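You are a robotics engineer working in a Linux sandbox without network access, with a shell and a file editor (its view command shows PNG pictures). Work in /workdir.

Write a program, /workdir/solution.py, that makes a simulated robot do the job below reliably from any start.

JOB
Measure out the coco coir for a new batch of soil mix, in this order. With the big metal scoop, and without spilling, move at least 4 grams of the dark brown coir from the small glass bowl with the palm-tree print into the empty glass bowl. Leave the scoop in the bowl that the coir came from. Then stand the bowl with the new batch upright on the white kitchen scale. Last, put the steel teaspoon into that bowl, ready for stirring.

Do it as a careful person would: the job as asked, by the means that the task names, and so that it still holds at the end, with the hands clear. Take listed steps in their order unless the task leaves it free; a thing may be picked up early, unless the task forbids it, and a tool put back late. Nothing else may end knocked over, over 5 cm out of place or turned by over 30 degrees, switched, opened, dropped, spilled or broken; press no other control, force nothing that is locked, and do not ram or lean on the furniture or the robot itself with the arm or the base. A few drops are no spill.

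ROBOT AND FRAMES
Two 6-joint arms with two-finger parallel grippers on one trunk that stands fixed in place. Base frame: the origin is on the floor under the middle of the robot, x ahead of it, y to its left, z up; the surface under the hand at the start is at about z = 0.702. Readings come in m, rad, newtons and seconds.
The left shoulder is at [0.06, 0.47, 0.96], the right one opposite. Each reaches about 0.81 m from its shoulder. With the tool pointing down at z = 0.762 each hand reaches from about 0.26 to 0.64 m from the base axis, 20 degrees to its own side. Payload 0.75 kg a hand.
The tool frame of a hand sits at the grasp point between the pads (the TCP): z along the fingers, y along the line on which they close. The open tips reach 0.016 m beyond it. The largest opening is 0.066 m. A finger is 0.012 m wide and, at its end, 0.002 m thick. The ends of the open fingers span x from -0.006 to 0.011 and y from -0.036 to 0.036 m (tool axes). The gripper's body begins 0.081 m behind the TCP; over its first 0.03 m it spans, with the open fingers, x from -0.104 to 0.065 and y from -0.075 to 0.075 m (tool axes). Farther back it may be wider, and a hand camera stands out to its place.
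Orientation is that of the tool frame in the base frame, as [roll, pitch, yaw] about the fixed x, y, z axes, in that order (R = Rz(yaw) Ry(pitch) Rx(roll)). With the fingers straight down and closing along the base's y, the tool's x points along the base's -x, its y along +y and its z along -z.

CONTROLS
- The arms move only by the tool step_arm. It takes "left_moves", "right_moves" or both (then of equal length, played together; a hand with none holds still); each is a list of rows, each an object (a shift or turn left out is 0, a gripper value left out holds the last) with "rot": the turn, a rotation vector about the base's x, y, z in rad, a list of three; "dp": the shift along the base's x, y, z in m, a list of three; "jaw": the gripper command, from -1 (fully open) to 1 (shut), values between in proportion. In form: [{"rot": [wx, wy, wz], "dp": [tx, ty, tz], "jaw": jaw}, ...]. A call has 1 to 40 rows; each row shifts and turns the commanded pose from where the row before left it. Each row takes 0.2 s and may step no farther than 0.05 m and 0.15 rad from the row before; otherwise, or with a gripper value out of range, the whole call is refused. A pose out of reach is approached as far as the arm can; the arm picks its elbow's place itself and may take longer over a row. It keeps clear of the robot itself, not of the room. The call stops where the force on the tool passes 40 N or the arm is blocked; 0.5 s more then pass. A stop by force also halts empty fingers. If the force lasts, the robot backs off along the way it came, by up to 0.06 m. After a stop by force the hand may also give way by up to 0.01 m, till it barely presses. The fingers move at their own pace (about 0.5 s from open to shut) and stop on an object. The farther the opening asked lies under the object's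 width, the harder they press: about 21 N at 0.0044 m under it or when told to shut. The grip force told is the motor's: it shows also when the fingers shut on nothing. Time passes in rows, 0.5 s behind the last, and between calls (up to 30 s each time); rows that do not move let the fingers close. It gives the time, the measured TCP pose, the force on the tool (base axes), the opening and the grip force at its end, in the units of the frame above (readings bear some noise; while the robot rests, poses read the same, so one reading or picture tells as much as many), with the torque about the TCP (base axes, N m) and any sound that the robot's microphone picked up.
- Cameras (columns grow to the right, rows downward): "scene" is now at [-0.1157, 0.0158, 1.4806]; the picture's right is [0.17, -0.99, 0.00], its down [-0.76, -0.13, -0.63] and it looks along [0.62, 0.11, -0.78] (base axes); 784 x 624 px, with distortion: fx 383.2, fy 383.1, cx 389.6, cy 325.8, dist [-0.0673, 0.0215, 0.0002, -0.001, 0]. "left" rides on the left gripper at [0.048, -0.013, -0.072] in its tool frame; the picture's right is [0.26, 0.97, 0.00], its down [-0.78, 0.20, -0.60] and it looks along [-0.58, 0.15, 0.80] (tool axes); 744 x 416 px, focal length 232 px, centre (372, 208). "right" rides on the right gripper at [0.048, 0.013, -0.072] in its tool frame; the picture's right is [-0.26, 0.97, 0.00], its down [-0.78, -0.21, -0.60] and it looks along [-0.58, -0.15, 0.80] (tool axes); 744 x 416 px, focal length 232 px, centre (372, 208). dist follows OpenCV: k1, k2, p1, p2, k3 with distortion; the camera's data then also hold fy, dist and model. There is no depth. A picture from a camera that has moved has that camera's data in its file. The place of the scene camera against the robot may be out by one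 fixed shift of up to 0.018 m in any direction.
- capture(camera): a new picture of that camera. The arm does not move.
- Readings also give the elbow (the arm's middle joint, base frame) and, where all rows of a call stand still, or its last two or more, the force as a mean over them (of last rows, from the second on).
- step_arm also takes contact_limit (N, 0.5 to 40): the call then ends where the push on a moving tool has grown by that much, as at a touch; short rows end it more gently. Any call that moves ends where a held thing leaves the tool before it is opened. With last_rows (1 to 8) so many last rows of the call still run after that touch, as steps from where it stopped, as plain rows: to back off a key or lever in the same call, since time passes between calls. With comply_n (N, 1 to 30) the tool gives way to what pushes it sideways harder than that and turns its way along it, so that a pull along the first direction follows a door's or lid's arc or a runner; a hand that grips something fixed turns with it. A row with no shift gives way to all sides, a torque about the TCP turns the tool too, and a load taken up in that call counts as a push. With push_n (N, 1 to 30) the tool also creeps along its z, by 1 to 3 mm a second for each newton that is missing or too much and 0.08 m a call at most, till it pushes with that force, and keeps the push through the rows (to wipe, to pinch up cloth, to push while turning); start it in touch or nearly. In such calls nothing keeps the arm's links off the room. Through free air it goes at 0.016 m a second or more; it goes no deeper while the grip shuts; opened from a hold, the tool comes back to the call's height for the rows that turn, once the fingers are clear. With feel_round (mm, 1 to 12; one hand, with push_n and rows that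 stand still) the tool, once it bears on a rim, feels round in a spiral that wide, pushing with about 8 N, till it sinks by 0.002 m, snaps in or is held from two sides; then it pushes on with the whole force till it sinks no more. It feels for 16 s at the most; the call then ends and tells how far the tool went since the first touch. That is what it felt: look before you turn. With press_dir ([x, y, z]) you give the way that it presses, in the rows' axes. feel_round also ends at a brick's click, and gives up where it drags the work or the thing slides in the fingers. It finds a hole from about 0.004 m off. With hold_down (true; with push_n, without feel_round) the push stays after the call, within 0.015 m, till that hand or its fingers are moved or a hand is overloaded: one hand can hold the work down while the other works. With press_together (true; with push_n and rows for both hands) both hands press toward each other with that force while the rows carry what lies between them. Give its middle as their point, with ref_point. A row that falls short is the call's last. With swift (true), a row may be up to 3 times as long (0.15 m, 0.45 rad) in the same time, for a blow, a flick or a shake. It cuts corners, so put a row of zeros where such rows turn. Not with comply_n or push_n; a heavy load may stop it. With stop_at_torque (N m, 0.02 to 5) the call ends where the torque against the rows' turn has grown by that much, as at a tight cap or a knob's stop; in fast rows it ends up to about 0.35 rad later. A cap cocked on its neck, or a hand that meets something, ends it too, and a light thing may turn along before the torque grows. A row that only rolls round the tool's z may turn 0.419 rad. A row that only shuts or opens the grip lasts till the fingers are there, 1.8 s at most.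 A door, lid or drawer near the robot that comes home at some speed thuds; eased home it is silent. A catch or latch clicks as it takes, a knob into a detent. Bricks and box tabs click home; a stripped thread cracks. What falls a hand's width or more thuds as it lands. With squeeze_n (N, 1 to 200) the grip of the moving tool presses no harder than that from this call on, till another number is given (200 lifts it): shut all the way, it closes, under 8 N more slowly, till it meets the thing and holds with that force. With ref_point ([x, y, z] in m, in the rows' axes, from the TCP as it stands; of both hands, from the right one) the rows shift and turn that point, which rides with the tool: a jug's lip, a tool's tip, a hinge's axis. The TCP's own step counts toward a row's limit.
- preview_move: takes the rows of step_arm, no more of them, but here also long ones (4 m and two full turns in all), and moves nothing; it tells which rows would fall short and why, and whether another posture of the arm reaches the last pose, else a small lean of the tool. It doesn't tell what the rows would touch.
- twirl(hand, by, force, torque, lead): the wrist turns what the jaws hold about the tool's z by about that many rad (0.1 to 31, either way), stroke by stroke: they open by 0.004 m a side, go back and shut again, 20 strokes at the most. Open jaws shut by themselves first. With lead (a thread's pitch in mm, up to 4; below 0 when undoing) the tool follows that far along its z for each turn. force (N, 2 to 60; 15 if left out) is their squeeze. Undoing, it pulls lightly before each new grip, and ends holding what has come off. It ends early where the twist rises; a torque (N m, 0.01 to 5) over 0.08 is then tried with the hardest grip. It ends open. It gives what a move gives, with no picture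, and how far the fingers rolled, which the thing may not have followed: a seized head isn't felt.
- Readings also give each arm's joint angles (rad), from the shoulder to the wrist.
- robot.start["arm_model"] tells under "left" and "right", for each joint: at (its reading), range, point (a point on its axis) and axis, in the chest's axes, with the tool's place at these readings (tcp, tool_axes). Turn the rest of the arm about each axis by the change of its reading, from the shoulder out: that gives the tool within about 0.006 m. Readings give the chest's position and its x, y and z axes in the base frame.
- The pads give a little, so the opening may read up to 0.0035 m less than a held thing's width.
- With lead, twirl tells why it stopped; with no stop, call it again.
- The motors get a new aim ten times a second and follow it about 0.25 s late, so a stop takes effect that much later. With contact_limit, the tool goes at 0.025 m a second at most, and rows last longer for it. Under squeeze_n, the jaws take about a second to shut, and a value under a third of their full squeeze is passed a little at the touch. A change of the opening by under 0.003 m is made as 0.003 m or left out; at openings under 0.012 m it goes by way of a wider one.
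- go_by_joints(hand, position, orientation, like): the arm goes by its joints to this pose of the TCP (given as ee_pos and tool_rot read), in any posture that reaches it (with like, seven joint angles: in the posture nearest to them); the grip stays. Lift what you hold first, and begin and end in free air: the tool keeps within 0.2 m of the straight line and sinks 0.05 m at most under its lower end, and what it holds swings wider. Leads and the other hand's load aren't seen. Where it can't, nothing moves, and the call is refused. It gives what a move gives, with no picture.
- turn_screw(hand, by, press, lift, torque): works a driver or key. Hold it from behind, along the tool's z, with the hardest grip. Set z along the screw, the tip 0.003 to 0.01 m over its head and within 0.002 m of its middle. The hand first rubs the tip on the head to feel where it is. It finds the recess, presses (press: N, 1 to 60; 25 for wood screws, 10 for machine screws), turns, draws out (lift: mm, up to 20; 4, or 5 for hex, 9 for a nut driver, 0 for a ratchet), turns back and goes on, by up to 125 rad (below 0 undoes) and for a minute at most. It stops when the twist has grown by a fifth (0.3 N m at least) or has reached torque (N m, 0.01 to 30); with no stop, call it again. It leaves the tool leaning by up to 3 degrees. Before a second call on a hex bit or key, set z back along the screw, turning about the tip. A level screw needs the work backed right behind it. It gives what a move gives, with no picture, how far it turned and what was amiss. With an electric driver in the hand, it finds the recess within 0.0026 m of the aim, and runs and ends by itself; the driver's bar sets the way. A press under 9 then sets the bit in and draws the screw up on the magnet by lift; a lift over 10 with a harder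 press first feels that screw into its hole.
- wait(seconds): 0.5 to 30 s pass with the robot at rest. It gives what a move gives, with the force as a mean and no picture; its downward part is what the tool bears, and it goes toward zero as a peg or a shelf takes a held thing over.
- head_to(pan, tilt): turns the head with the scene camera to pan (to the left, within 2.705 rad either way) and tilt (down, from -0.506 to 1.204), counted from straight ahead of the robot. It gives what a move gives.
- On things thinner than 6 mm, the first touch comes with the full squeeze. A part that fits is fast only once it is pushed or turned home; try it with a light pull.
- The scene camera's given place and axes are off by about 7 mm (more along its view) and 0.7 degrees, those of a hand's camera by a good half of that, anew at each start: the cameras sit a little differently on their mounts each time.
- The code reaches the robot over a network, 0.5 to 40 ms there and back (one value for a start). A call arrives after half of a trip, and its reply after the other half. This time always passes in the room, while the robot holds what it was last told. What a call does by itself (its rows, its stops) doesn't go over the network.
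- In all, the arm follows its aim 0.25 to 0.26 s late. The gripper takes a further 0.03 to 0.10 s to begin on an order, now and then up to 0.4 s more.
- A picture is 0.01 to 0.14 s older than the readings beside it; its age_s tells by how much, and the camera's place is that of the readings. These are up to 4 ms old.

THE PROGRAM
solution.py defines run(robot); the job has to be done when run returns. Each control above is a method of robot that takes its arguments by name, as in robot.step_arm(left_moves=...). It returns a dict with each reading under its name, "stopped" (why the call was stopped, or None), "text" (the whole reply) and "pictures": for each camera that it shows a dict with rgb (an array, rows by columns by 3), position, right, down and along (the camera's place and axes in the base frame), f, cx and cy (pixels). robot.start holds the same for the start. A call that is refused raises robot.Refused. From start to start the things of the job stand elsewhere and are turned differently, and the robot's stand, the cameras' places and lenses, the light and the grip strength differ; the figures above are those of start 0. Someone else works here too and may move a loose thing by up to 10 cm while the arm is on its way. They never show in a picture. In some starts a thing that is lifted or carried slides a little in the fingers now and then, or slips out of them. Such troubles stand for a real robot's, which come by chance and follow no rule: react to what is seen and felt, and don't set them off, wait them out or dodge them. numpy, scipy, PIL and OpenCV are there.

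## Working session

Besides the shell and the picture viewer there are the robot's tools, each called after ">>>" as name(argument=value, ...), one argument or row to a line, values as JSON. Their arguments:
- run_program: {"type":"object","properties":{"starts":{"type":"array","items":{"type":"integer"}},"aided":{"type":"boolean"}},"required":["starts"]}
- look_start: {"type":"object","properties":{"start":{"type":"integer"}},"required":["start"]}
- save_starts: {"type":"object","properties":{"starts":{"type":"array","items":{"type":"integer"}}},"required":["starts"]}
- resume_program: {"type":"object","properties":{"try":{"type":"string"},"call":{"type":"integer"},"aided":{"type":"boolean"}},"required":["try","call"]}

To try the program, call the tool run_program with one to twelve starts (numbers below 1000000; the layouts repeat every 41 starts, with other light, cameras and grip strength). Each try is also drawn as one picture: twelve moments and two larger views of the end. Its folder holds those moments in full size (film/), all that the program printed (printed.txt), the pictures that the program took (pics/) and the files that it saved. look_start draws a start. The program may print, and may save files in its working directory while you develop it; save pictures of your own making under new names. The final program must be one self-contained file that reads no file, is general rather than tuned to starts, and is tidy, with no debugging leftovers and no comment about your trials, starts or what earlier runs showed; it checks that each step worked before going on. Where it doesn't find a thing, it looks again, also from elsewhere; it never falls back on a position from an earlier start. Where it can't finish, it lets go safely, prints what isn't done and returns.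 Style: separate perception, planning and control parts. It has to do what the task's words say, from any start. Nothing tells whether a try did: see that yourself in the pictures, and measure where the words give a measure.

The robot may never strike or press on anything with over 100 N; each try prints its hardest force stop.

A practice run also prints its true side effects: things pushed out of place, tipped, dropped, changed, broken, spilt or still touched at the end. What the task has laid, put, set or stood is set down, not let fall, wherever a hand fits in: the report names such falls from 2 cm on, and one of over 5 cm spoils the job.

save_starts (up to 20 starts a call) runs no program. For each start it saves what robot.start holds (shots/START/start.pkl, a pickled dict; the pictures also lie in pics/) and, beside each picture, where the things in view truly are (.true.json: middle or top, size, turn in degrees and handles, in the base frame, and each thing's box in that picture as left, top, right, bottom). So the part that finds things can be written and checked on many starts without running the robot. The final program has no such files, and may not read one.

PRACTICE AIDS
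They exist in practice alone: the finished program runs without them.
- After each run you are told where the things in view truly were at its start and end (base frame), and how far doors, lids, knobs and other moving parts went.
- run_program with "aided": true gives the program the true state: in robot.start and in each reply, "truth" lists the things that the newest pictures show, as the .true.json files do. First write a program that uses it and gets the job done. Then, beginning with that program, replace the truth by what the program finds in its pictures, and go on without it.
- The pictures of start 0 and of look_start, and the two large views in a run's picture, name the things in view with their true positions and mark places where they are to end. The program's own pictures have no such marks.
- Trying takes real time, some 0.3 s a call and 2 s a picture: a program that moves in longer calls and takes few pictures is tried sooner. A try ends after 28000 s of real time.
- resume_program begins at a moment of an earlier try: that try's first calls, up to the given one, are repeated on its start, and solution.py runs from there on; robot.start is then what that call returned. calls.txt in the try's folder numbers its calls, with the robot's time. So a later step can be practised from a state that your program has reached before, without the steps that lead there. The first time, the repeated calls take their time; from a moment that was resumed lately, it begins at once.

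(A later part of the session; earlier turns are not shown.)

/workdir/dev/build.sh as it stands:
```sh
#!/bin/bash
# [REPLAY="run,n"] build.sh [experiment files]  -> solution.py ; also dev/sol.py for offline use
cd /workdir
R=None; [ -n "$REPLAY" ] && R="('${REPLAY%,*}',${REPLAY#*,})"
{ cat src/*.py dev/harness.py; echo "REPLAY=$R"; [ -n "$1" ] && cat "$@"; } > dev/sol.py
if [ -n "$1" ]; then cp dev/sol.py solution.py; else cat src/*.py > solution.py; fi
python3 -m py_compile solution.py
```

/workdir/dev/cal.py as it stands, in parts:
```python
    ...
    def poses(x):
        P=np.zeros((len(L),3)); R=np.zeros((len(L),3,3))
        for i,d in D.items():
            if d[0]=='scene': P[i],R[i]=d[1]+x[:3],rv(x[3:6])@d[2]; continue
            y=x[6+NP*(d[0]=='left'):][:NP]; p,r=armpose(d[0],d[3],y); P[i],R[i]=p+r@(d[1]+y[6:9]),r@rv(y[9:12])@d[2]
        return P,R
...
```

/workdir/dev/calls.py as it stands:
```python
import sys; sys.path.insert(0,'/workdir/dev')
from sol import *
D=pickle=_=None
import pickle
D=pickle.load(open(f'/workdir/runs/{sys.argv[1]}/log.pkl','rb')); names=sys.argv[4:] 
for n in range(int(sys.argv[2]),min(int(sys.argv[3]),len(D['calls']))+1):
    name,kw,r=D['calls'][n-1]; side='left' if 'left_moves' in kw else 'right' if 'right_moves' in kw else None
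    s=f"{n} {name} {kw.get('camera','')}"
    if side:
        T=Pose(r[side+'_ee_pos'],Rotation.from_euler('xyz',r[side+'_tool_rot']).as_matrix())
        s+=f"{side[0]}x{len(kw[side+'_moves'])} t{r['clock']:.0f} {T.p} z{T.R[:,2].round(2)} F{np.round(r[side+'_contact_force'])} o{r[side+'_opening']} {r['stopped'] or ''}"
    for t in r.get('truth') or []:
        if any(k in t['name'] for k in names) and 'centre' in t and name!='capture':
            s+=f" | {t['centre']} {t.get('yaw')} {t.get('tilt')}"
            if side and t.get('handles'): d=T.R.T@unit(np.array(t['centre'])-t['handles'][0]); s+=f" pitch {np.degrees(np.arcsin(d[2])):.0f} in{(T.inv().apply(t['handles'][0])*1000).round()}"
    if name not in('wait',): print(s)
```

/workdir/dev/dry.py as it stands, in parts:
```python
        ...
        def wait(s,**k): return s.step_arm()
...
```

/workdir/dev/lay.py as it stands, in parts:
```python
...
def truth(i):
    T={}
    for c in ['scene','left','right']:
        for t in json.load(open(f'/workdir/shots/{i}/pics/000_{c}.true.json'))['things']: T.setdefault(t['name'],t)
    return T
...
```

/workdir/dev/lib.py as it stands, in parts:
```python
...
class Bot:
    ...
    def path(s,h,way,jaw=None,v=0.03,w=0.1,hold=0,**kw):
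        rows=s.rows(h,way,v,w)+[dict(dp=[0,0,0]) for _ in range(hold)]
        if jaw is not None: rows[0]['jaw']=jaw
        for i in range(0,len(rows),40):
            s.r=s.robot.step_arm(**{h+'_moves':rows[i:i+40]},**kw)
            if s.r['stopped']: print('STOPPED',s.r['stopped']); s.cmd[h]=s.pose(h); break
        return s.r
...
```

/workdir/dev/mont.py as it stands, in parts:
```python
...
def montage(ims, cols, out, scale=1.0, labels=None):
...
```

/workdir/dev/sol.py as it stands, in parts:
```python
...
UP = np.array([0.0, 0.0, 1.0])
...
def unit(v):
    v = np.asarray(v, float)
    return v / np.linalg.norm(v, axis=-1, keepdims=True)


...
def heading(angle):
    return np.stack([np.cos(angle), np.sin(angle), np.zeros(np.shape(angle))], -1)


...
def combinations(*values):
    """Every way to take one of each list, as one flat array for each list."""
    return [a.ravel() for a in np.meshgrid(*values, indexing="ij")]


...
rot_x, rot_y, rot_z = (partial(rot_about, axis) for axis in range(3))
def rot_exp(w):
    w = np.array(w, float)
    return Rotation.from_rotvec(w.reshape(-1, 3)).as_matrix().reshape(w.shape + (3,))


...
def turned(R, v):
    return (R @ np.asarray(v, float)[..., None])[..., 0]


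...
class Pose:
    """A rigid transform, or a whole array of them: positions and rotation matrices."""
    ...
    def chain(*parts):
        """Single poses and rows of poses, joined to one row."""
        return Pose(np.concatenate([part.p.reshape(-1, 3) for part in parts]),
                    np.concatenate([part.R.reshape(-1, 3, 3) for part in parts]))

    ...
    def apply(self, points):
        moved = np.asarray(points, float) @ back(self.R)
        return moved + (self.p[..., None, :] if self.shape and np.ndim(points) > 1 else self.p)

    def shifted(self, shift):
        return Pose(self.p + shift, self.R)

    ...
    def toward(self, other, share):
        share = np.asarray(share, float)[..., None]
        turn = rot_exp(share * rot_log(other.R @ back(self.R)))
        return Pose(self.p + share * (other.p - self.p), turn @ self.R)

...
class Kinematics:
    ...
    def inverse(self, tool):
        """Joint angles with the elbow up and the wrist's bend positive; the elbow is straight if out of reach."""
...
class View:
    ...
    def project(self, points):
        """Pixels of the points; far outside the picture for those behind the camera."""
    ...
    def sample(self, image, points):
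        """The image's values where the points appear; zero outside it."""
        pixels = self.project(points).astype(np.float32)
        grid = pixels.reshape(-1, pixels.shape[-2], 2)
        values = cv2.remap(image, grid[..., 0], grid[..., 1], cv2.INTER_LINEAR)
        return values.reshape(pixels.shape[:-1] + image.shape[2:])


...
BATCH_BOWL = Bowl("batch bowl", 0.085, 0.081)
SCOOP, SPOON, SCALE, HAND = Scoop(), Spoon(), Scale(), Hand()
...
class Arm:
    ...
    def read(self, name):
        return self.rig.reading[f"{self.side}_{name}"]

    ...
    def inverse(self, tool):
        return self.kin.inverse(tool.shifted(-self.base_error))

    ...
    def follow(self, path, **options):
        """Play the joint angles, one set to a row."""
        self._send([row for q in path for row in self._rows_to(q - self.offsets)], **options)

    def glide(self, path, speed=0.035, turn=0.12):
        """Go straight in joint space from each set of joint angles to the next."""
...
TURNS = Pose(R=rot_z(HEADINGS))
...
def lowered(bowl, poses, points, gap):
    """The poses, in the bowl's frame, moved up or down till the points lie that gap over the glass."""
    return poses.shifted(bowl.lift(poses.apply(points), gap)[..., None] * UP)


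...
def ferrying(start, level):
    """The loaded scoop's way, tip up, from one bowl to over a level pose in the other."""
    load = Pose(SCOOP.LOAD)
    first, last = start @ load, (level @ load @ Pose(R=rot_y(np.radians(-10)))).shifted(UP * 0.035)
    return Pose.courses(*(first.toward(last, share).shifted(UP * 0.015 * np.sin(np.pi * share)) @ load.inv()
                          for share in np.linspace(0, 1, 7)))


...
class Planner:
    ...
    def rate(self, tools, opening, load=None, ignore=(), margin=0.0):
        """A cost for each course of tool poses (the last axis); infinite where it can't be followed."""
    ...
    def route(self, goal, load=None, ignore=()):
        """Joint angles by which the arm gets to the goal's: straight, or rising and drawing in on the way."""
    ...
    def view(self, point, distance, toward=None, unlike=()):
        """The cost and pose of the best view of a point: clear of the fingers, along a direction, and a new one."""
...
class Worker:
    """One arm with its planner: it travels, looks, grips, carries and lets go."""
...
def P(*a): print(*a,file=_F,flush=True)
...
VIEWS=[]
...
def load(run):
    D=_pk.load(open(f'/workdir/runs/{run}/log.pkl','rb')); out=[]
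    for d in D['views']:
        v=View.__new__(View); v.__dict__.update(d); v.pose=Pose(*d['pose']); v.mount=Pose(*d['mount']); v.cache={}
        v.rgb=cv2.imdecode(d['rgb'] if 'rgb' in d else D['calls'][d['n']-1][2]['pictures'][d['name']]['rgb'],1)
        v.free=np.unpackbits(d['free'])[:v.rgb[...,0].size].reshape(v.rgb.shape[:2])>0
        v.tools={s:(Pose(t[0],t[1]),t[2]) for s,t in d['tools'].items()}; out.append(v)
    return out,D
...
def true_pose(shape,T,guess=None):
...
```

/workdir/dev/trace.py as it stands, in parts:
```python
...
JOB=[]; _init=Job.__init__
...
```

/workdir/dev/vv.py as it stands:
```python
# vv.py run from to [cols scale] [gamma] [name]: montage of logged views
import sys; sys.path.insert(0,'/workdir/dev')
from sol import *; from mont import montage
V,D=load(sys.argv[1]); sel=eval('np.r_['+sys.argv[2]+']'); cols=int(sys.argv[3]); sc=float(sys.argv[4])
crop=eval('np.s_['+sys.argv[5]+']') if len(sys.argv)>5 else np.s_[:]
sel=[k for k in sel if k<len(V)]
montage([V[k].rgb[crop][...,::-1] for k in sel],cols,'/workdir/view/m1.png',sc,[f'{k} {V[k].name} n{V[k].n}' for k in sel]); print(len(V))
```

```bash
cd /workdir; export OMP_NUM_THREADS=1 OPENBLAS_NUM_THREADS=1; python3 - <<'E'
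s=open('dev/calls.py').read()
s=s.replace("{r['stopped'] or ''}\"","q{np.delete(r[side+'_joint angles'],2)[[2,4]].round(2)} {(r['stopped'] or '')[:14]}\"")
open('dev/calls.py','w').write(s)
E
for a in "34 94 99" "1 66 70" "14 63 71" "28 66 73" "22 258 264"; do set -- $a; echo "== $1"; python3 dev/calls.py 015_start$1 $2 $3 $([ $1 = 22 ] && echo teaspoon || echo scoop) | grep -v capt; done; for s in 40 7 16 22; do echo == $s; grep -v '^ *\(File\|~\|\^\)' runs/015_start$s/out.txt | grep 'MOVED\|held\|->' | cut -c1-150; done
```

```text
== 34
95 step_arm rx3 t150 [ 0.286 -0.3    0.741] z[ 0.1   0.67 -0.74] F[-6. -2.  9.] o0.045 q[2.59 0.74]  | [0.319, -0.253, 0.723] -123.0 0 pitch 42 in[13. -8.  4.]
96 step_arm rx1 t151 [ 0.285 -0.298  0.742] z[ 0.1   0.67 -0.73] F[  8.   1. -15.] o0.045 q[2.59 0.74]  | [0.319, -0.253, 0.723] -123.0 0 pitch 42 in[ 14. -10.   4.]
97 step_arm rx1 t152 [ 0.285 -0.3    0.743] z[ 0.1   0.67 -0.73] F[  5.   2. -15.] o0.045 q[2.6  0.74]  | [0.319, -0.253, 0.723] -123.0 0 pitch 42 in[ 14. -10.   6.]
98 step_arm rx1 t153 [ 0.286 -0.3    0.74 ] z[ 0.1   0.67 -0.73] F[-6. -2.  8.] o0.045 q[2.59 0.74]  | [0.319, -0.253, 0.723] -123.0 0 pitch 42 in[12. -8.  4.]
99 step_arm rx4 t154 [ 0.288 -0.286  0.727] z[ 0.1   0.67 -0.73] F[-2. -3.  6.] o0.0444 q[2.56 0.76] stopped in row | [0.319, -0.253, 0.723] -123.0 0 pitch 42 in[ 13.  -8. -15.]
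== 1
69 step_arm rx3 t108 [ 0.301 -0.373  0.738] z[ 0.12  0.5  -0.86] F[-7. -2.  8.] o0.0451 q[2.58 0.53]  | [0.323, -0.315, 0.723] -129.0 0 pitch 31 in[14. 14. 11.]
70 step_arm rx4 t110 [ 0.3   -0.361  0.721] z[ 0.11  0.5  -0.86] F[-3. -4.  6.] o0.044 q[2.56 0.52] stopped in row | [0.324, -0.314, 0.723] -130.0 0 pitch 30 in[12. 12. -9.]
== 14
63 step_arm rx2 t106 [ 0.251 -0.312  0.76 ] z[-0.48 -0.42 -0.77] F[3. 4. 3.] o0.0451 q[1.99 1.23]  | [0.255, -0.361, 0.723] 133.0 0 pitch 1 in[26. -2. 46.]
64 step_arm rx1 t107 [ 0.254 -0.309  0.761] z[-0.49 -0.41 -0.77] F[-11.  -8.   5.] o0.0451 q[1.98 1.24]  | [0.255, -0.361, 0.723] 133.0 0 pitch -0 in[25. -6. 50.]
65 step_arm rx1 t108 [ 0.256 -0.307  0.761] z[-0.49 -0.4  -0.77] F[-10.  -7.   6.] o0.0451 q[1.96 1.24]  | [0.255, -0.361, 0.723] 133.0 0 pitch -1 in[25. -8. 52.]
69 step_arm rx3 t110 [ 0.244 -0.318  0.742] z[-0.49 -0.4  -0.78] F[4. 4. 5.] o0.0451 q[2.03 1.15]  | [0.255, -0.361, 0.723] 133.0 0 pitch -0 in[26. -8. 27.]
70 step_arm rx4 t111 [ 0.236 -0.325  0.728] z[-0.48 -0.39 -0.79] F[12. 14. 25.] o0.0429 q[2.07 1.08]  | [0.255, -0.361, 0.723] 133.0 0 pitch -0 in[26. -9.  9.]
71 step_arm rx1 t112 [ 0.236 -0.325  0.729] z[-0.48 -0.39 -0.79] F[-1.  1.  5.] o0.0442 q[2.07 1.08] stopped in row | [0.255, -0.361, 0.723] 133.0 0 pitch -0 in[26. -8. 10.]
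== 28
69 step_arm rx3 t107 [ 0.224 -0.245  0.749] z[-0.54  0.04 -0.84] F[5. 3. 6.] o0.0451 q[2.1  0.98]  | [0.25, -0.258, 0.723] 162.0 0 pitch -29 in[19. -3. 39.]
70 step_arm rx1 t108 [ 0.224 -0.246  0.748] z[-0.55  0.04 -0.84] F[-9. -6.  4.] o0.0451 q[2.1  0.98]  | [0.25, -0.258, 0.723] 162.0 0 pitch -29 in[21. -2. 38.]
71 step_arm rx1 t109 [ 0.225 -0.246  0.749] z[-0.55  0.04 -0.84] F[-4. -2. -9.] o0.0451 q[2.1  0.98]  | [0.25, -0.258, 0.723] 162.0 0 pitch -29 in[21. -2. 39.]
72 step_arm rx4 t110 [ 0.216 -0.243  0.736] z[-0.53  0.05 -0.84] F[ 4. -0. 28.] o0.0431 q[2.13 0.92]  | [0.25, -0.256, 0.723] 166.0 4 pitch -30 in[18. -7. 25.]
73 step_arm rx1 t111 [ 0.215 -0.243  0.735] z[-0.53  0.04 -0.84] F[-1. -0.  1.] o0.0428 q[2.12 0.92] stopped in row | [0.249, -0.256, 0.723] 167.0 4 pitch -31 in[18. -8. 25.]
== 22
259 step_arm lx3 t407 [0.607 0.151 0.746] z[ 0.45  0.1  -0.89] F[-19.  14.   6.] o0.0448 q[0.9  0.88]  | [0.622, 0.16, 0.709] 56.0 0 pitch 20 in[17. -2. 34.]
260 step_arm lx1 t407 [0.606 0.152 0.744] z[ 0.45  0.1  -0.89] F[-2.  2.  4.] o0.0448 q[0.9  0.88]  | [0.622, 0.16, 0.709] 56.0 0 pitch 20 in[16. -4. 33.]
261 step_arm lx1 t408 [0.602 0.154 0.738] z[ 0.43  0.11 -0.9 ] F[-17.  13.   6.] o0.0448 q[0.9  0.89]  | [0.622, 0.16, 0.709] 56.0 0 pitch 19 in[11. -9. 29.]
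262 step_arm lx1 t409 [0.604 0.154 0.74 ] z[ 0.44  0.11 -0.89] F[-3.  3. -3.] o0.0448 q[0.89 0.89]  | [0.622, 0.16, 0.709] 56.0 0 pitch 20 in[13. -8. 29.]
263 step_arm lx4 t410 [0.606 0.152 0.722] z[ 0.45  0.11 -0.89] F[-26.  17.  16.] o0.0456 q[0.87 0.86]  | [0.622, 0.16, 0.709] 56.0 0 pitch 20 in[ 6. -8. 13.]
264 step_arm lx1 t411 [0.606 0.152 0.722] z[ 0.44  0.11 -0.89] F[ 12. -11.   1.] o0.0456 q[0.86 0.87] stopped in row | [0.622, 0.16, 0.709] 56.0 0 pitch 20 in[ 6. -7. 13.]
== 40
   MOVED 62 flour scoop [0.232, -0.257, 0.723] -122.0 -> [0.206, -0.306, 0.723] -123.0 tilt 2
   MOVED 63 flour scoop [0.206, -0.306, 0.723] -123.0 -> [0.2, -0.302, 0.723] -122.0 tilt 10
   MOVED 64 flour scoop [0.2, -0.302, 0.723] -122.0 -> [0.202, -0.302, 0.722] -121.0 tilt 4
   MOVED 65 flour scoop [0.202, -0.302, 0.722] -121.0 -> [0.202, -0.302, 0.722] -121.0 tilt 2
   -> False right open 0.0449 hold z [-0.259  0.683 -0.683] err None
   MOVED 69 flour scoop [0.202, -0.302, 0.723] -121.0 -> [0.203, -0.302, 0.723] -121.0 tilt 0
== 7
   MOVED 73 flour scoop [0.308, -0.189, 0.723] 33.0 -> [0.305, -0.192, 0.723] 35.0 tilt 1
   MOVED 74 flour scoop [0.305, -0.192, 0.723] 35.0 -> [0.305, -0.193, 0.723] 35.0 tilt 0
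   MOVED 75 flour scoop [0.305, -0.193, 0.723] 35.0 -> [0.307, -0.195, 0.723] 34.0 tilt 2
   -> True right open 0.0143 hold z [ 0.174  0.255 -0.951] err [-1.886  0.985 -0.422]
   held scoop open 0.0143 F [-11.  -6.   0.] centre in tool [-33.432  -0.561   5.758] tilt 66 z 0.795 believed tilt 65
    views.append(self.observe(point, SIGHT[worker.held], toward, views))
== 16
   MOVED 69 flour scoop [0.25, -0.205, 0.723] -160.0 -> [0.249, -0.201, 0.723] -164.0 tilt 9
   MOVED 70 flour scoop [0.249, -0.201, 0.723] -164.0 -> [0.25, -0.2, 0.723] -163.0 tilt 10
   MOVED 71 flour scoop [0.25, -0.2, 0.723] -163.0 -> [0.252, -0.201, 0.724] -165.0 tilt 31
   MOVED 72 flour scoop [0.252, -0.201, 0.724] -165.0 -> [0.252, -0.197, 0.724] -158.0 tilt 27
   -> True right open 0.0177 hold z [-0.5    0.433 -0.75 ] err [-1.253  0.566 -0.882]
   MOVED 75 flour scoop [0.371, -0.34, 0.725] 125.0 -> [0.374, -0.339, 0.724] 126.0 tilt 30
   MOVED 76 flour scoop [0.374, -0.339, 0.724] 126.0 -> [0.376, -0.338, 0.723] 126.0 tilt 22
   MOVED 77 flour scoop [0.376, -0.338, 0.723] 126.0 -> [0.377, -0.337, 0.723] 126.0 tilt 21
   MOVED 97 flour scoop [0.377, -0.337, 0.723] 126.0 -> [0.378, -0.337, 0.723] 126.0 tilt 19
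   -> True right open 0.0164 hold z [ 0.5    0.    -0.866] err [-0.424 -1.215 -0.416]
   MOVED 98 small nursery pot [0.495, -0.37, 0.744] -90.0 -> [0.498, -0.37, 0.744] -90.0 tilt 0
   held scoop open 0.0163 F [11. 10. -5.] centre in tool [36.588  0.563 20.065] tilt 60 z 0.799 believed tilt 65
   MOVED 113 flamingo tumbler [0.842, 0.103, 0.745] -90.0 -> [0.879, -0.21, 0.745] -90.0 tilt 0
   held scoop open 0.016 F [ 6.  2. -9.] centre in tool [35.359 -0.221 25.741] tilt 18 z 0.767 believed tilt 14
   held scoop open 0.0161 F [ 1.  3. -9.] centre in tool [33.956  0.984 25.234] tilt 44 z 0.748 believed tilt 50
   held scoop open 0.0156 F [13. 10. -3.] centre in tool [37.927 -0.323 28.306] tilt 66 z 0.789 believed tilt 65
   MOVED 156 small palm-print bowl [0.46, -0.17, 0.738] -90.0 -> [0.462, -0.165, 0.738] -89.0 tilt 0
   held scoop open 0.0156 F [  6.   2. -10.] centre in tool [39.394 -1.118 29.989] tilt 17 z 0.764 believed tilt 14
   held scoop open 0.0156 F [ 3.  5. -7.] centre in tool [37.923  0.22  28.073] tilt 44 z 0.746 believed tilt 50
   held scoop open 0.0156 F [ 5.  4. -4.] centre in tool [39.049 -0.474 27.564] tilt 53 z 0.794 believed tilt 54
   MOVED 196 flour scoop [0.453, -0.207, 0.788] -106.0 -> [0.451, -0.209, 0.787] -105.0 tilt 32
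   MOVED 197 flour scoop [0.451, -0.209, 0.787] -105.0 -> [0.452, -0.209, 0.787] -104.0 tilt 33
   MOVED 206 flour scoop [0.452, -0.209, 0.787] -104.0 -> [0.452, -0.209, 0.787] -104.0 tilt 34
   MOVED 232 flamingo tumbler [0.879, -0.21, 0.745] -90.0 -> [0.842, 0.103, 0.745] -90.0 tilt 0
   MOVED 234 medium palm-print bowl [0.37, 0.0, 0.742] -90.0 -> [0.369, 0.005, 0.743] -93.0 tilt 1
   -> True left open 0.003 hold z [-0.054 -0.201 -0.978] err [-0.489 -1.253  1.048]
   MOVED 240 flour scoop [0.452, -0.209, 0.787] -104.0 -> [0.452, -0.209, 0.787] -104.0 tilt 35
   held batch bowl open 0.0026 F [  3.  -4. -10.] centre in tool [  3.903 -64.423  47.421] tilt 6 z 0.729 believed tilt 1
   held batch bowl open 0.0026 F [-0.  1. -0.] centre in tool [  3.914 -64.391  47.269] tilt 6 z 0.725 believed tilt 0
   MOVED 257 medium palm-print bowl [0.334, 0.194, 0.762] -94.0 -> [0.336, 0.195, 0.76] -94.0 tilt 0
   MOVED 290 teaspoon [0.579, 0.058, 0.709] -86.0 -> [0.579, 0.057, 0.714] -86.0 tilt 76
   -> True left open 0.0018 hold z [ 0.454  0.155 -0.877] err [2.962 0.462 0.241]
   held teaspoon open 0.0018 F [-2.  2.  2.] centre in tool [-10.883  -2.343  16.824] tilt 86 z 0.817 believed tilt 38
   MOVED 306 teaspoon [0.305, 0.194, 0.777] -14.0 -> [0.321, 0.193, 0.76] -13.0 tilt 30
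== 22
   MOVED 72 flour scoop [0.309, -0.176, 0.723] 78.0 -> [0.311, -0.177, 0.722] 78.0 tilt 3
   -> True right open 0.0144 hold z [ 0.174  0.492 -0.853] err [ 2.966  2.414 -1.731]
   held scoop open 0.0144 F [14. 12. -5.] centre in tool [35.51  -0.066  5.872] tilt 65 z 0.797 believed tilt 65
   held scoop open 0.0144 F [ 4.  5. -8.] centre in tool [36.397 -0.989  6.921] tilt 12 z 0.765 believed tilt 14
   held scoop open 0.0144 F [ 3.  7. -9.] centre in tool [35.867 -2.437  8.158] tilt 56 z 0.74 believed tilt 50
   held scoop open 0.0144 F [17. 12. -6.] centre in tool [35.726 -0.149  7.392] tilt 69 z 0.79 believed tilt 65
   held scoop open 0.0141 F [ 4.  6. -9.] centre in tool [35.798 -1.281  7.571] tilt 11 z 0.765 believed tilt 14
   held scoop open 0.0141 F [ 7.  8. -9.] centre in tool [35.185 -2.361  7.545] tilt 57 z 0.738 believed tilt 50
   held scoop open 0.0141 F [16. 12. -5.] centre in tool [36.017 -0.144  7.738] tilt 60 z 0.784 believed tilt 55
   MOVED 174 flour scoop [0.466, 0.005, 0.789] 156.0 -> [0.465, 0.004, 0.789] 155.0 tilt 38
   MOVED 175 flour scoop [0.465, 0.004, 0.789] 155.0 -> [0.463, 0.003, 0.79] 156.0 tilt 39
   MOVED 177 flour scoop [0.463, 0.003, 0.79] 156.0 -> [0.463, 0.003, 0.79] 156.0 tilt 40
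   MOVED 184 flour scoop [0.463, 0.002, 0.79] 156.0 -> [0.463, 0.002, 0.79] 156.0 tilt 41
   MOVED 212 medium palm-print bowl [0.42, 0.15, 0.742] -90.0 -> [0.418, 0.151, 0.743] -93.0 tilt 1
   -> True left open 0.0042 hold z [-0.147 -0.147 -0.978] err [ 0.192 -2.316  1.286]
   MOVED 215 flour scoop [0.463, 0.002, 0.789] 156.0 -> [0.463, 0.001, 0.789] 156.0 tilt 42
   held batch bowl open 0.0038 F [  7.  -3. -10.] centre in tool [  6.178 -69.472  49.255] tilt 6 z 0.728 believed tilt 0
   held batch bowl open 0.0034 F [10. -1. -8.] centre in tool [  5.39  -68.367  48.874] tilt 6 z 0.729 believed tilt 0
   MOVED 233 medium palm-print bowl [0.385, 0.342, 0.762] -95.0 -> [0.385, 0.342, 0.76] -95.0 tilt 0
   MOVED 253 flour scoop [0.462, 0.001, 0.789] 157.0 -> [0.462, 0.001, 0.789] 157.0 tilt 43
```

```bash
cd /workdir && export OMP_NUM_THREADS=1 OPENBLAS_NUM_THREADS=1; grep 'move_load\|check_hold\|bed_' runs/015_start22/out.txt | head -12 | tr '\n' ' '; python3 dev/vv.py 015_start22 22,25,26,28,30,33,36,37,39,41,44,52 3 0.62
```

```text
[73 v22 t112] move_load [77 v22 t120] check_hold [90 v25 t146] check_hold [109 v30 t181] check_hold [116 v33 t188] move_load [120 v33 t194] check_hold [131 v36 t217] check_hold [150 v41 t253] check_hold [157 v44 t260] bed_scoop [161 v44 t266] check_hold [214 v58 t343] check_hold [223 v61 t358] check_hold 73
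```

View /workdir/view/m1.png

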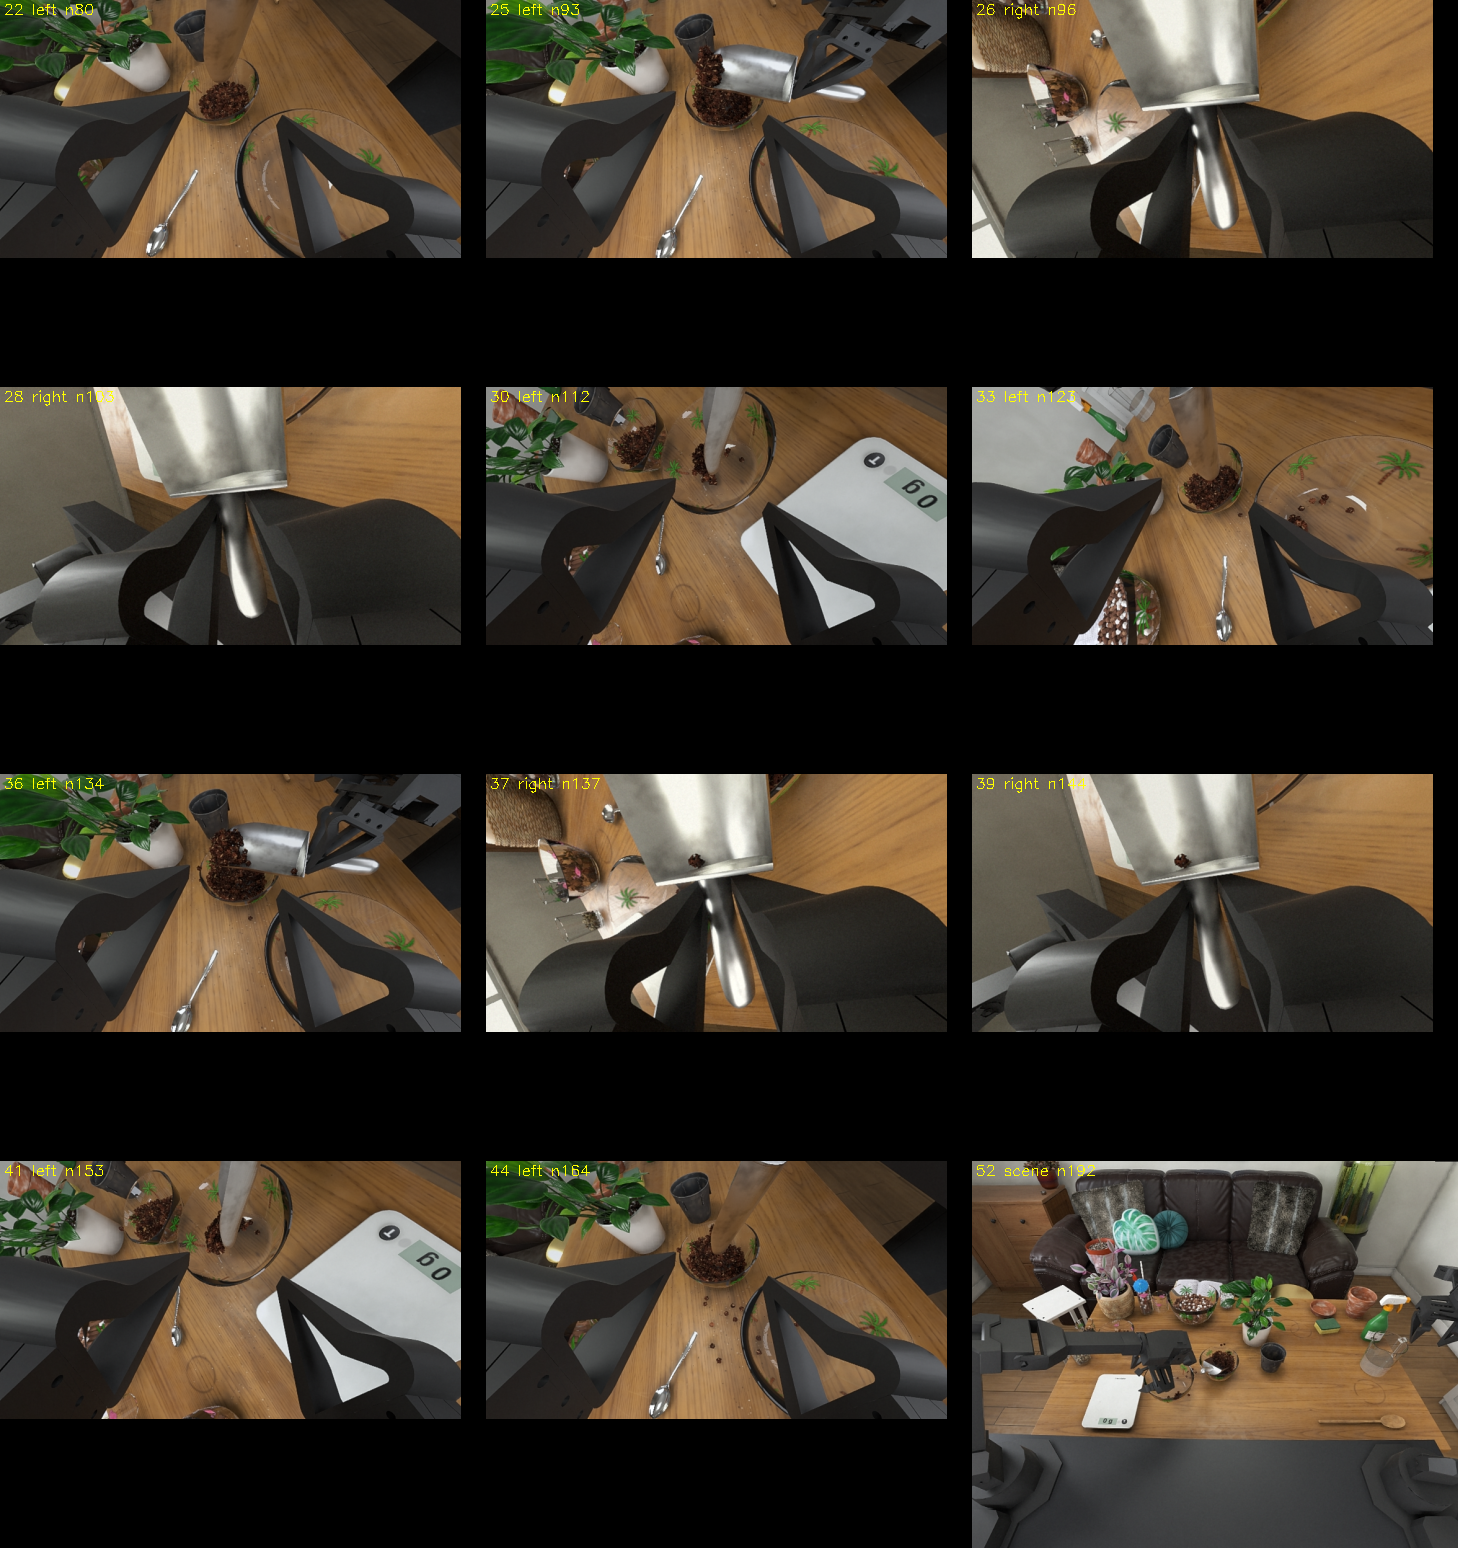

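```bash
cd /workdir && export OMP_NUM_THREADS=1 OPENBLAS_NUM_THREADS=1; cat > dev/disp.py <<'E'
import sys; sys.path.insert(0,'/workdir/dev')
from sol import *; from mont import montage
ims=[];lab=[]
for run in sys.argv[1:]:
    V,D=load(run); best=None
    for k,v in enumerate(V):
        b=v.truth.get('medium palm-print bowl')
        if v.name=='scene' or not b or 'kitchen scale' not in v.truth or b['tilt']>1 or not 0.755<b['centre'][2]<0.7615: continue
        S=true_pose(SCALE,v.truth); B=true_pose(BATCH_BOWL,v.truth)
        if 'teaspoon' in v.truth and v.truth['teaspoon']['centre'][2]>0.72: continue
        u=v.project(S.apply([[-0.088,0.01,0.018]]))[0]
        if 60<u[0]<680 and 20<u[1]<130: best=v,S,B
    if best is None: continue
    v,S,B=best; a,b=np.meshgrid(np.arange(0.1,-0.12,-0.0007),np.arange(0.09,-0.09,-0.0007),indexing='ij')
    ims.append(v.sample(v.rgb,S.apply(np.stack([a,b,0*a+0.018],-1)))[...,::-1].copy()); lab.append(run)
montage(ims,6,'view/m1.png',1,lab)
E
python3 dev/disp.py 013_start8 015_start16 015_start22
```

```text
(no output)
```

View /workdir/view/m1.png

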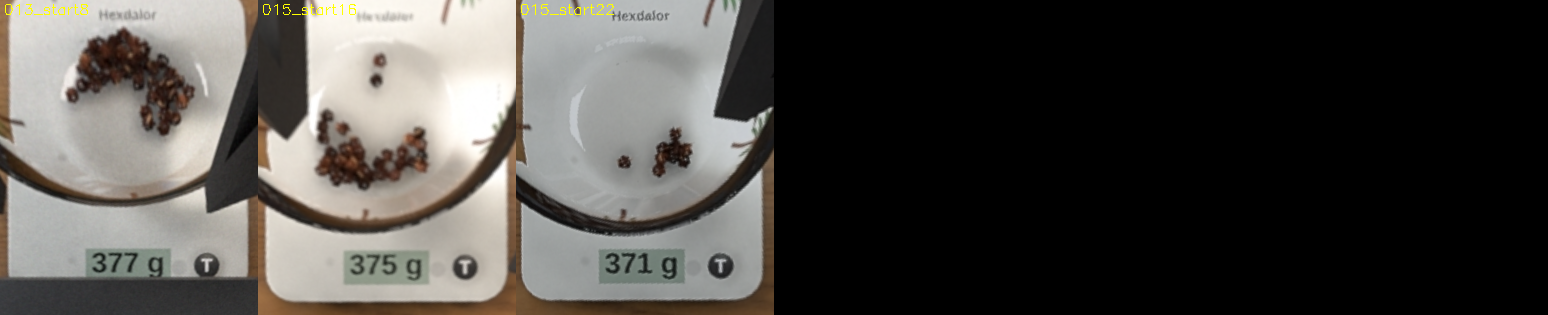

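```bash
cd /workdir && export OMP_NUM_THREADS=1 OPENBLAS_NUM_THREADS=1; python3 dev/calls.py 015_start22 97 109 scoop | cut -c1-130; cat > dev/e6.py <<'E'
class Done(BaseException): pass
_carry=Worker.carry
def carry(w,poses,*a):
    robot=w.rig.robot
    if robot.n!=104: return _carry(w,poses,*a)
    job=JOB[0]; L=job.left; m=job.poses[BATCH_BOWL]; hold=w.hold
    w.mate.park=lambda:None
    shares=np.linspace(0,1,14)
    best=None
    for top in (125,120,115,110,105):
        aside,twist=combinations(np.radians([-40,-20,0,20,40]),np.radians(np.arange(-120,121,30)))
        last=Pose(R=rot_z(twist)@rot_exp(np.radians(top)*heading(aside+np.pi/2))); R=Pose().toward(last[:,None],shares).R
        PP=(m@TURNS)[:,None,None]@lowered(BATCH_BOWL,Pose(-turned(R,SCOOP.LOAD),R),SCOOP.pan,0.011)
        c=w.plan.rate(PP[:,:,::2]@hold,0.018,ignore=(SCOOP,w.plan.other))+w.plan.rate(ferrying(job.poses[SCOOP],PP[:,0,0])@hold,0.018,ignore=(SCOOP,w.plan.other))[:,None]
        P(top,[round(c[:,aside==x].min(),1) for x in np.unique(aside)])
    _,tool=L.plan.view(m.p+UP*0.03,0.25,[-0.2,-0.8,-0.7]); L.arm.glide(L.plan.route(L.arm.inverse(tool)))
    def look(tag): L.look(); t=robot.truth['flour scoop']; d=unit(np.array(t['centre'])-t['handles'][0]); P(len(VIEWS)-1,tag,t['tilt'],t['foot_top_z'],d.round(2))
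    _carry(w,poses[:7],0.006,0.05); look('71'); _carry(w,poses[7:8],0.006,0.05); look('83'); _carry(w,poses[8:],0.006,0.05); look('95')
    robot.wait(seconds=3); look('waited')
    S=poses[-1]; n=S.R[:,2]
    def shake(d,k=3): w.arm.follow(w.arm.inverse(Pose.chain(*[S.shifted(s*d) for s in [1,-1]*k+[0]])@hold))
    shake(n*0.004); look('4mm n'); shake(n*0.008); look('8mm n'); shake(n*0.014); look('14mm n'); shake(n*0.02); look('20mm n')
    _carry(w,poses[::-1],0.012,0.1); look('level')
    raise Done
Worker.carry=carry
_run2=run
def run(robot):
    try: _run2(robot)
    except Done: pass
E
REPLAY=015_start22,104 dev/build.sh dev/stub.py dev/trace.py dev/e6.py
```

```text
97 capture scene
98 step_arm rx25 t160 [0.302 0.109 0.83 ] z[ 0.17  0.53 -0.83] F[ -9. -23.   1.] o0.0144 q[1.29 0.5 ]  | [0.331, 0.127, 0.837] -16
99 step_arm rx1 t161 [0.304 0.111 0.824] z[ 0.17  0.53 -0.83] F[-10. -21.   4.] o0.0144 q[1.28 0.49]  | [0.333, 0.128, 0.831] -162
100 step_arm rx1 t162 [0.305 0.112 0.826] z[ 0.17  0.54 -0.83] F[-10. -21.   2.] o0.0144 q[1.27 0.49]  | [0.335, 0.129, 0.833] -16
101 step_arm rx1 t162 [0.306 0.111 0.824] z[ 0.17  0.53 -0.83] F[2. 6. 3.] o0.0144 q[1.28 0.49]  | [0.335, 0.128, 0.831] -163.0 9 
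103 capture right
104 capture scene
105 step_arm rx40 t172 [0.387 0.148 0.853] z[ 0.05  0.95 -0.3 ] F[2. 2. 4.] o0.0144 q[1.18 0.59]  | [0.396, 0.149, 0.816] 169.0 77
106 step_arm rx12 t175 [0.434 0.124 0.855] z[ 0.27  0.95 -0.15] F[3. 6. 4.] o0.0144 q[1.27 0.64]  | [0.427, 0.131, 0.816] -86.0 95
108 step_arm rx13 t180 [0.34  0.152 0.826] z[-0.08  0.85 -0.52] F[ 0. -1. -9.] o0.0144 q[1.13 0.57]  | [0.362, 0.153, 0.799] 173.0
109 step_arm rx4 t181 [0.339 0.155 0.865] z[-0.09  0.85 -0.52] F[ -2.  -2. -10.] o0.0144 q[1.11 0.61]  | [0.361, 0.155, 0.839] 173
```

>>> resume_program(
  try="015_start22",
  call=104,
  aided=true,
)

```text
start 22: the program ran to its end; ended at 213 s after 28 calls; force stops 0; side effects: scoop is still touched; picture: runs/016_start22/film.png
truly, at the start (base frame, m): flour scoop middle [0.309, -0.176, 0.723], turned 78.0 degrees; small palm-print bowl middle [0.51, -0.02, 0.738], turned -90.0 degrees; medium palm-print bowl middle [0.42, 0.15, 0.742], turned -90.0 degrees; kitchen scale pan top [0.388, 0.34, 0.72], turned -90.0 degrees; teaspoon middle [0.622, 0.16, 0.709], turned 56.0 degrees; kitchen scale tare button middle [0.284, 0.285, 0.721], slid to -0.0 (shut 0.0, open 0.002); kitchen scale middle [0.37, 0.34, 0.711], turned -90.0 degrees; small nursery pot middle [0.545, -0.22, 0.744], turned -90.0 degrees; small flamingo bowl middle [0.66, 0.395, 0.738], turned -35.0 degrees; potted climbing plant middle [0.74, -0.17, 0.815], turned -90.0 degrees
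truly, at the end (base frame, m): flour scoop middle [0.334, 0.13, 0.806], turned -157.0 degrees; small palm-print bowl middle [0.51, -0.02, 0.738], turned -90.0 degrees; medium palm-print bowl middle [0.42, 0.15, 0.742], turned -90.0 degrees; kitchen scale pan top [0.388, 0.34, 0.72], turned -90.0 degrees; teaspoon middle [0.622, 0.16, 0.709], turned 56.0 degrees; kitchen scale middle [0.37, 0.34, 0.711], turned -90.0 degrees; kitchen scale tare button middle [0.284, 0.285, 0.721], slid to -0.0 (shut 0.0, open 0.002); small flamingo bowl middle [0.66, 0.395, 0.738], turned -35.0 degrees; plain glass tumbler middle [0.565, 0.525, 0.745], turned -20.0 degrees; palm-print tumbler middle [0.69, 0.535, 0.745], turned 0.0 degrees; paper cocktail parasol middle [0.871, 0.319, 0.83], turned -85.0 degrees; small nursery pot middle [0.545, -0.22, 0.744], turned -90.0 degrees; tall flamingo glass middle [0.879, 0.32, 0.782], turned -90.0 degrees; flamingo stirrer middle [0.888, 0.329, 0.808], turned -89.0 degrees
truly, parts that move: kitchen scale tare button slides from 0 (shut) to 2 (open) mm: -0 at the start, -0 to -0 on the way, -0 at the end; plant mister bottle trigger turns from 0 (shut) to 20 (open) degrees: -0 at the start, -0 to -0 on the way, -0 at the end
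```

```bash
cd /workdir && export OMP_NUM_THREADS=1 OPENBLAS_NUM_THREADS=1; tail -16 runs/016_start22/out.txt; python3 dev/vv.py 016_start22 30:39 5 1 0:230,230:520
```

```text
[90 v25 t146] check_hold
   held scoop open 0.0144 F [ 4.  5. -8.] centre in tool [36.397 -0.989  6.921] tilt 12 z 0.765 believed tilt 14
125 [np.float64(inf), np.float64(inf), np.float64(inf), np.float64(inf), np.float64(inf)]
120 [np.float64(inf), np.float64(inf), np.float64(2.5), np.float64(2.3), np.float64(inf)]
115 [np.float64(inf), np.float64(inf), np.float64(1.8), np.float64(1.8), np.float64(inf)]
110 [np.float64(inf), np.float64(inf), np.float64(1.6), np.float64(1.5), np.float64(inf)]
105 [np.float64(inf), np.float64(2.4), np.float64(1.3), np.float64(1.2), np.float64(inf)]
30 71 77 [0.698, 0.933] [ 0.36  0.   -0.93]
31 83 87 [0.702, 0.933] [ 0.18  0.06 -0.98]
32 95 95 [0.704, 0.927] [ 0.    0.15 -0.99]
33 waited 95 [0.704, 0.926] [ 0.    0.15 -0.99]
34 4mm n 96 [0.704, 0.927] [ 0.02  0.17 -0.99]
35 8mm n 97 [0.704, 0.928] [ 0.02  0.18 -0.98]
36 14mm n 101 [0.701, 0.925] [ 0.02  0.26 -0.97]
37 20mm n 105 [0.703, 0.928] [ 0.03  0.32 -0.95]
38 level 16 [0.757, 0.855] [ 0.87  0.41 -0.26]
39
```

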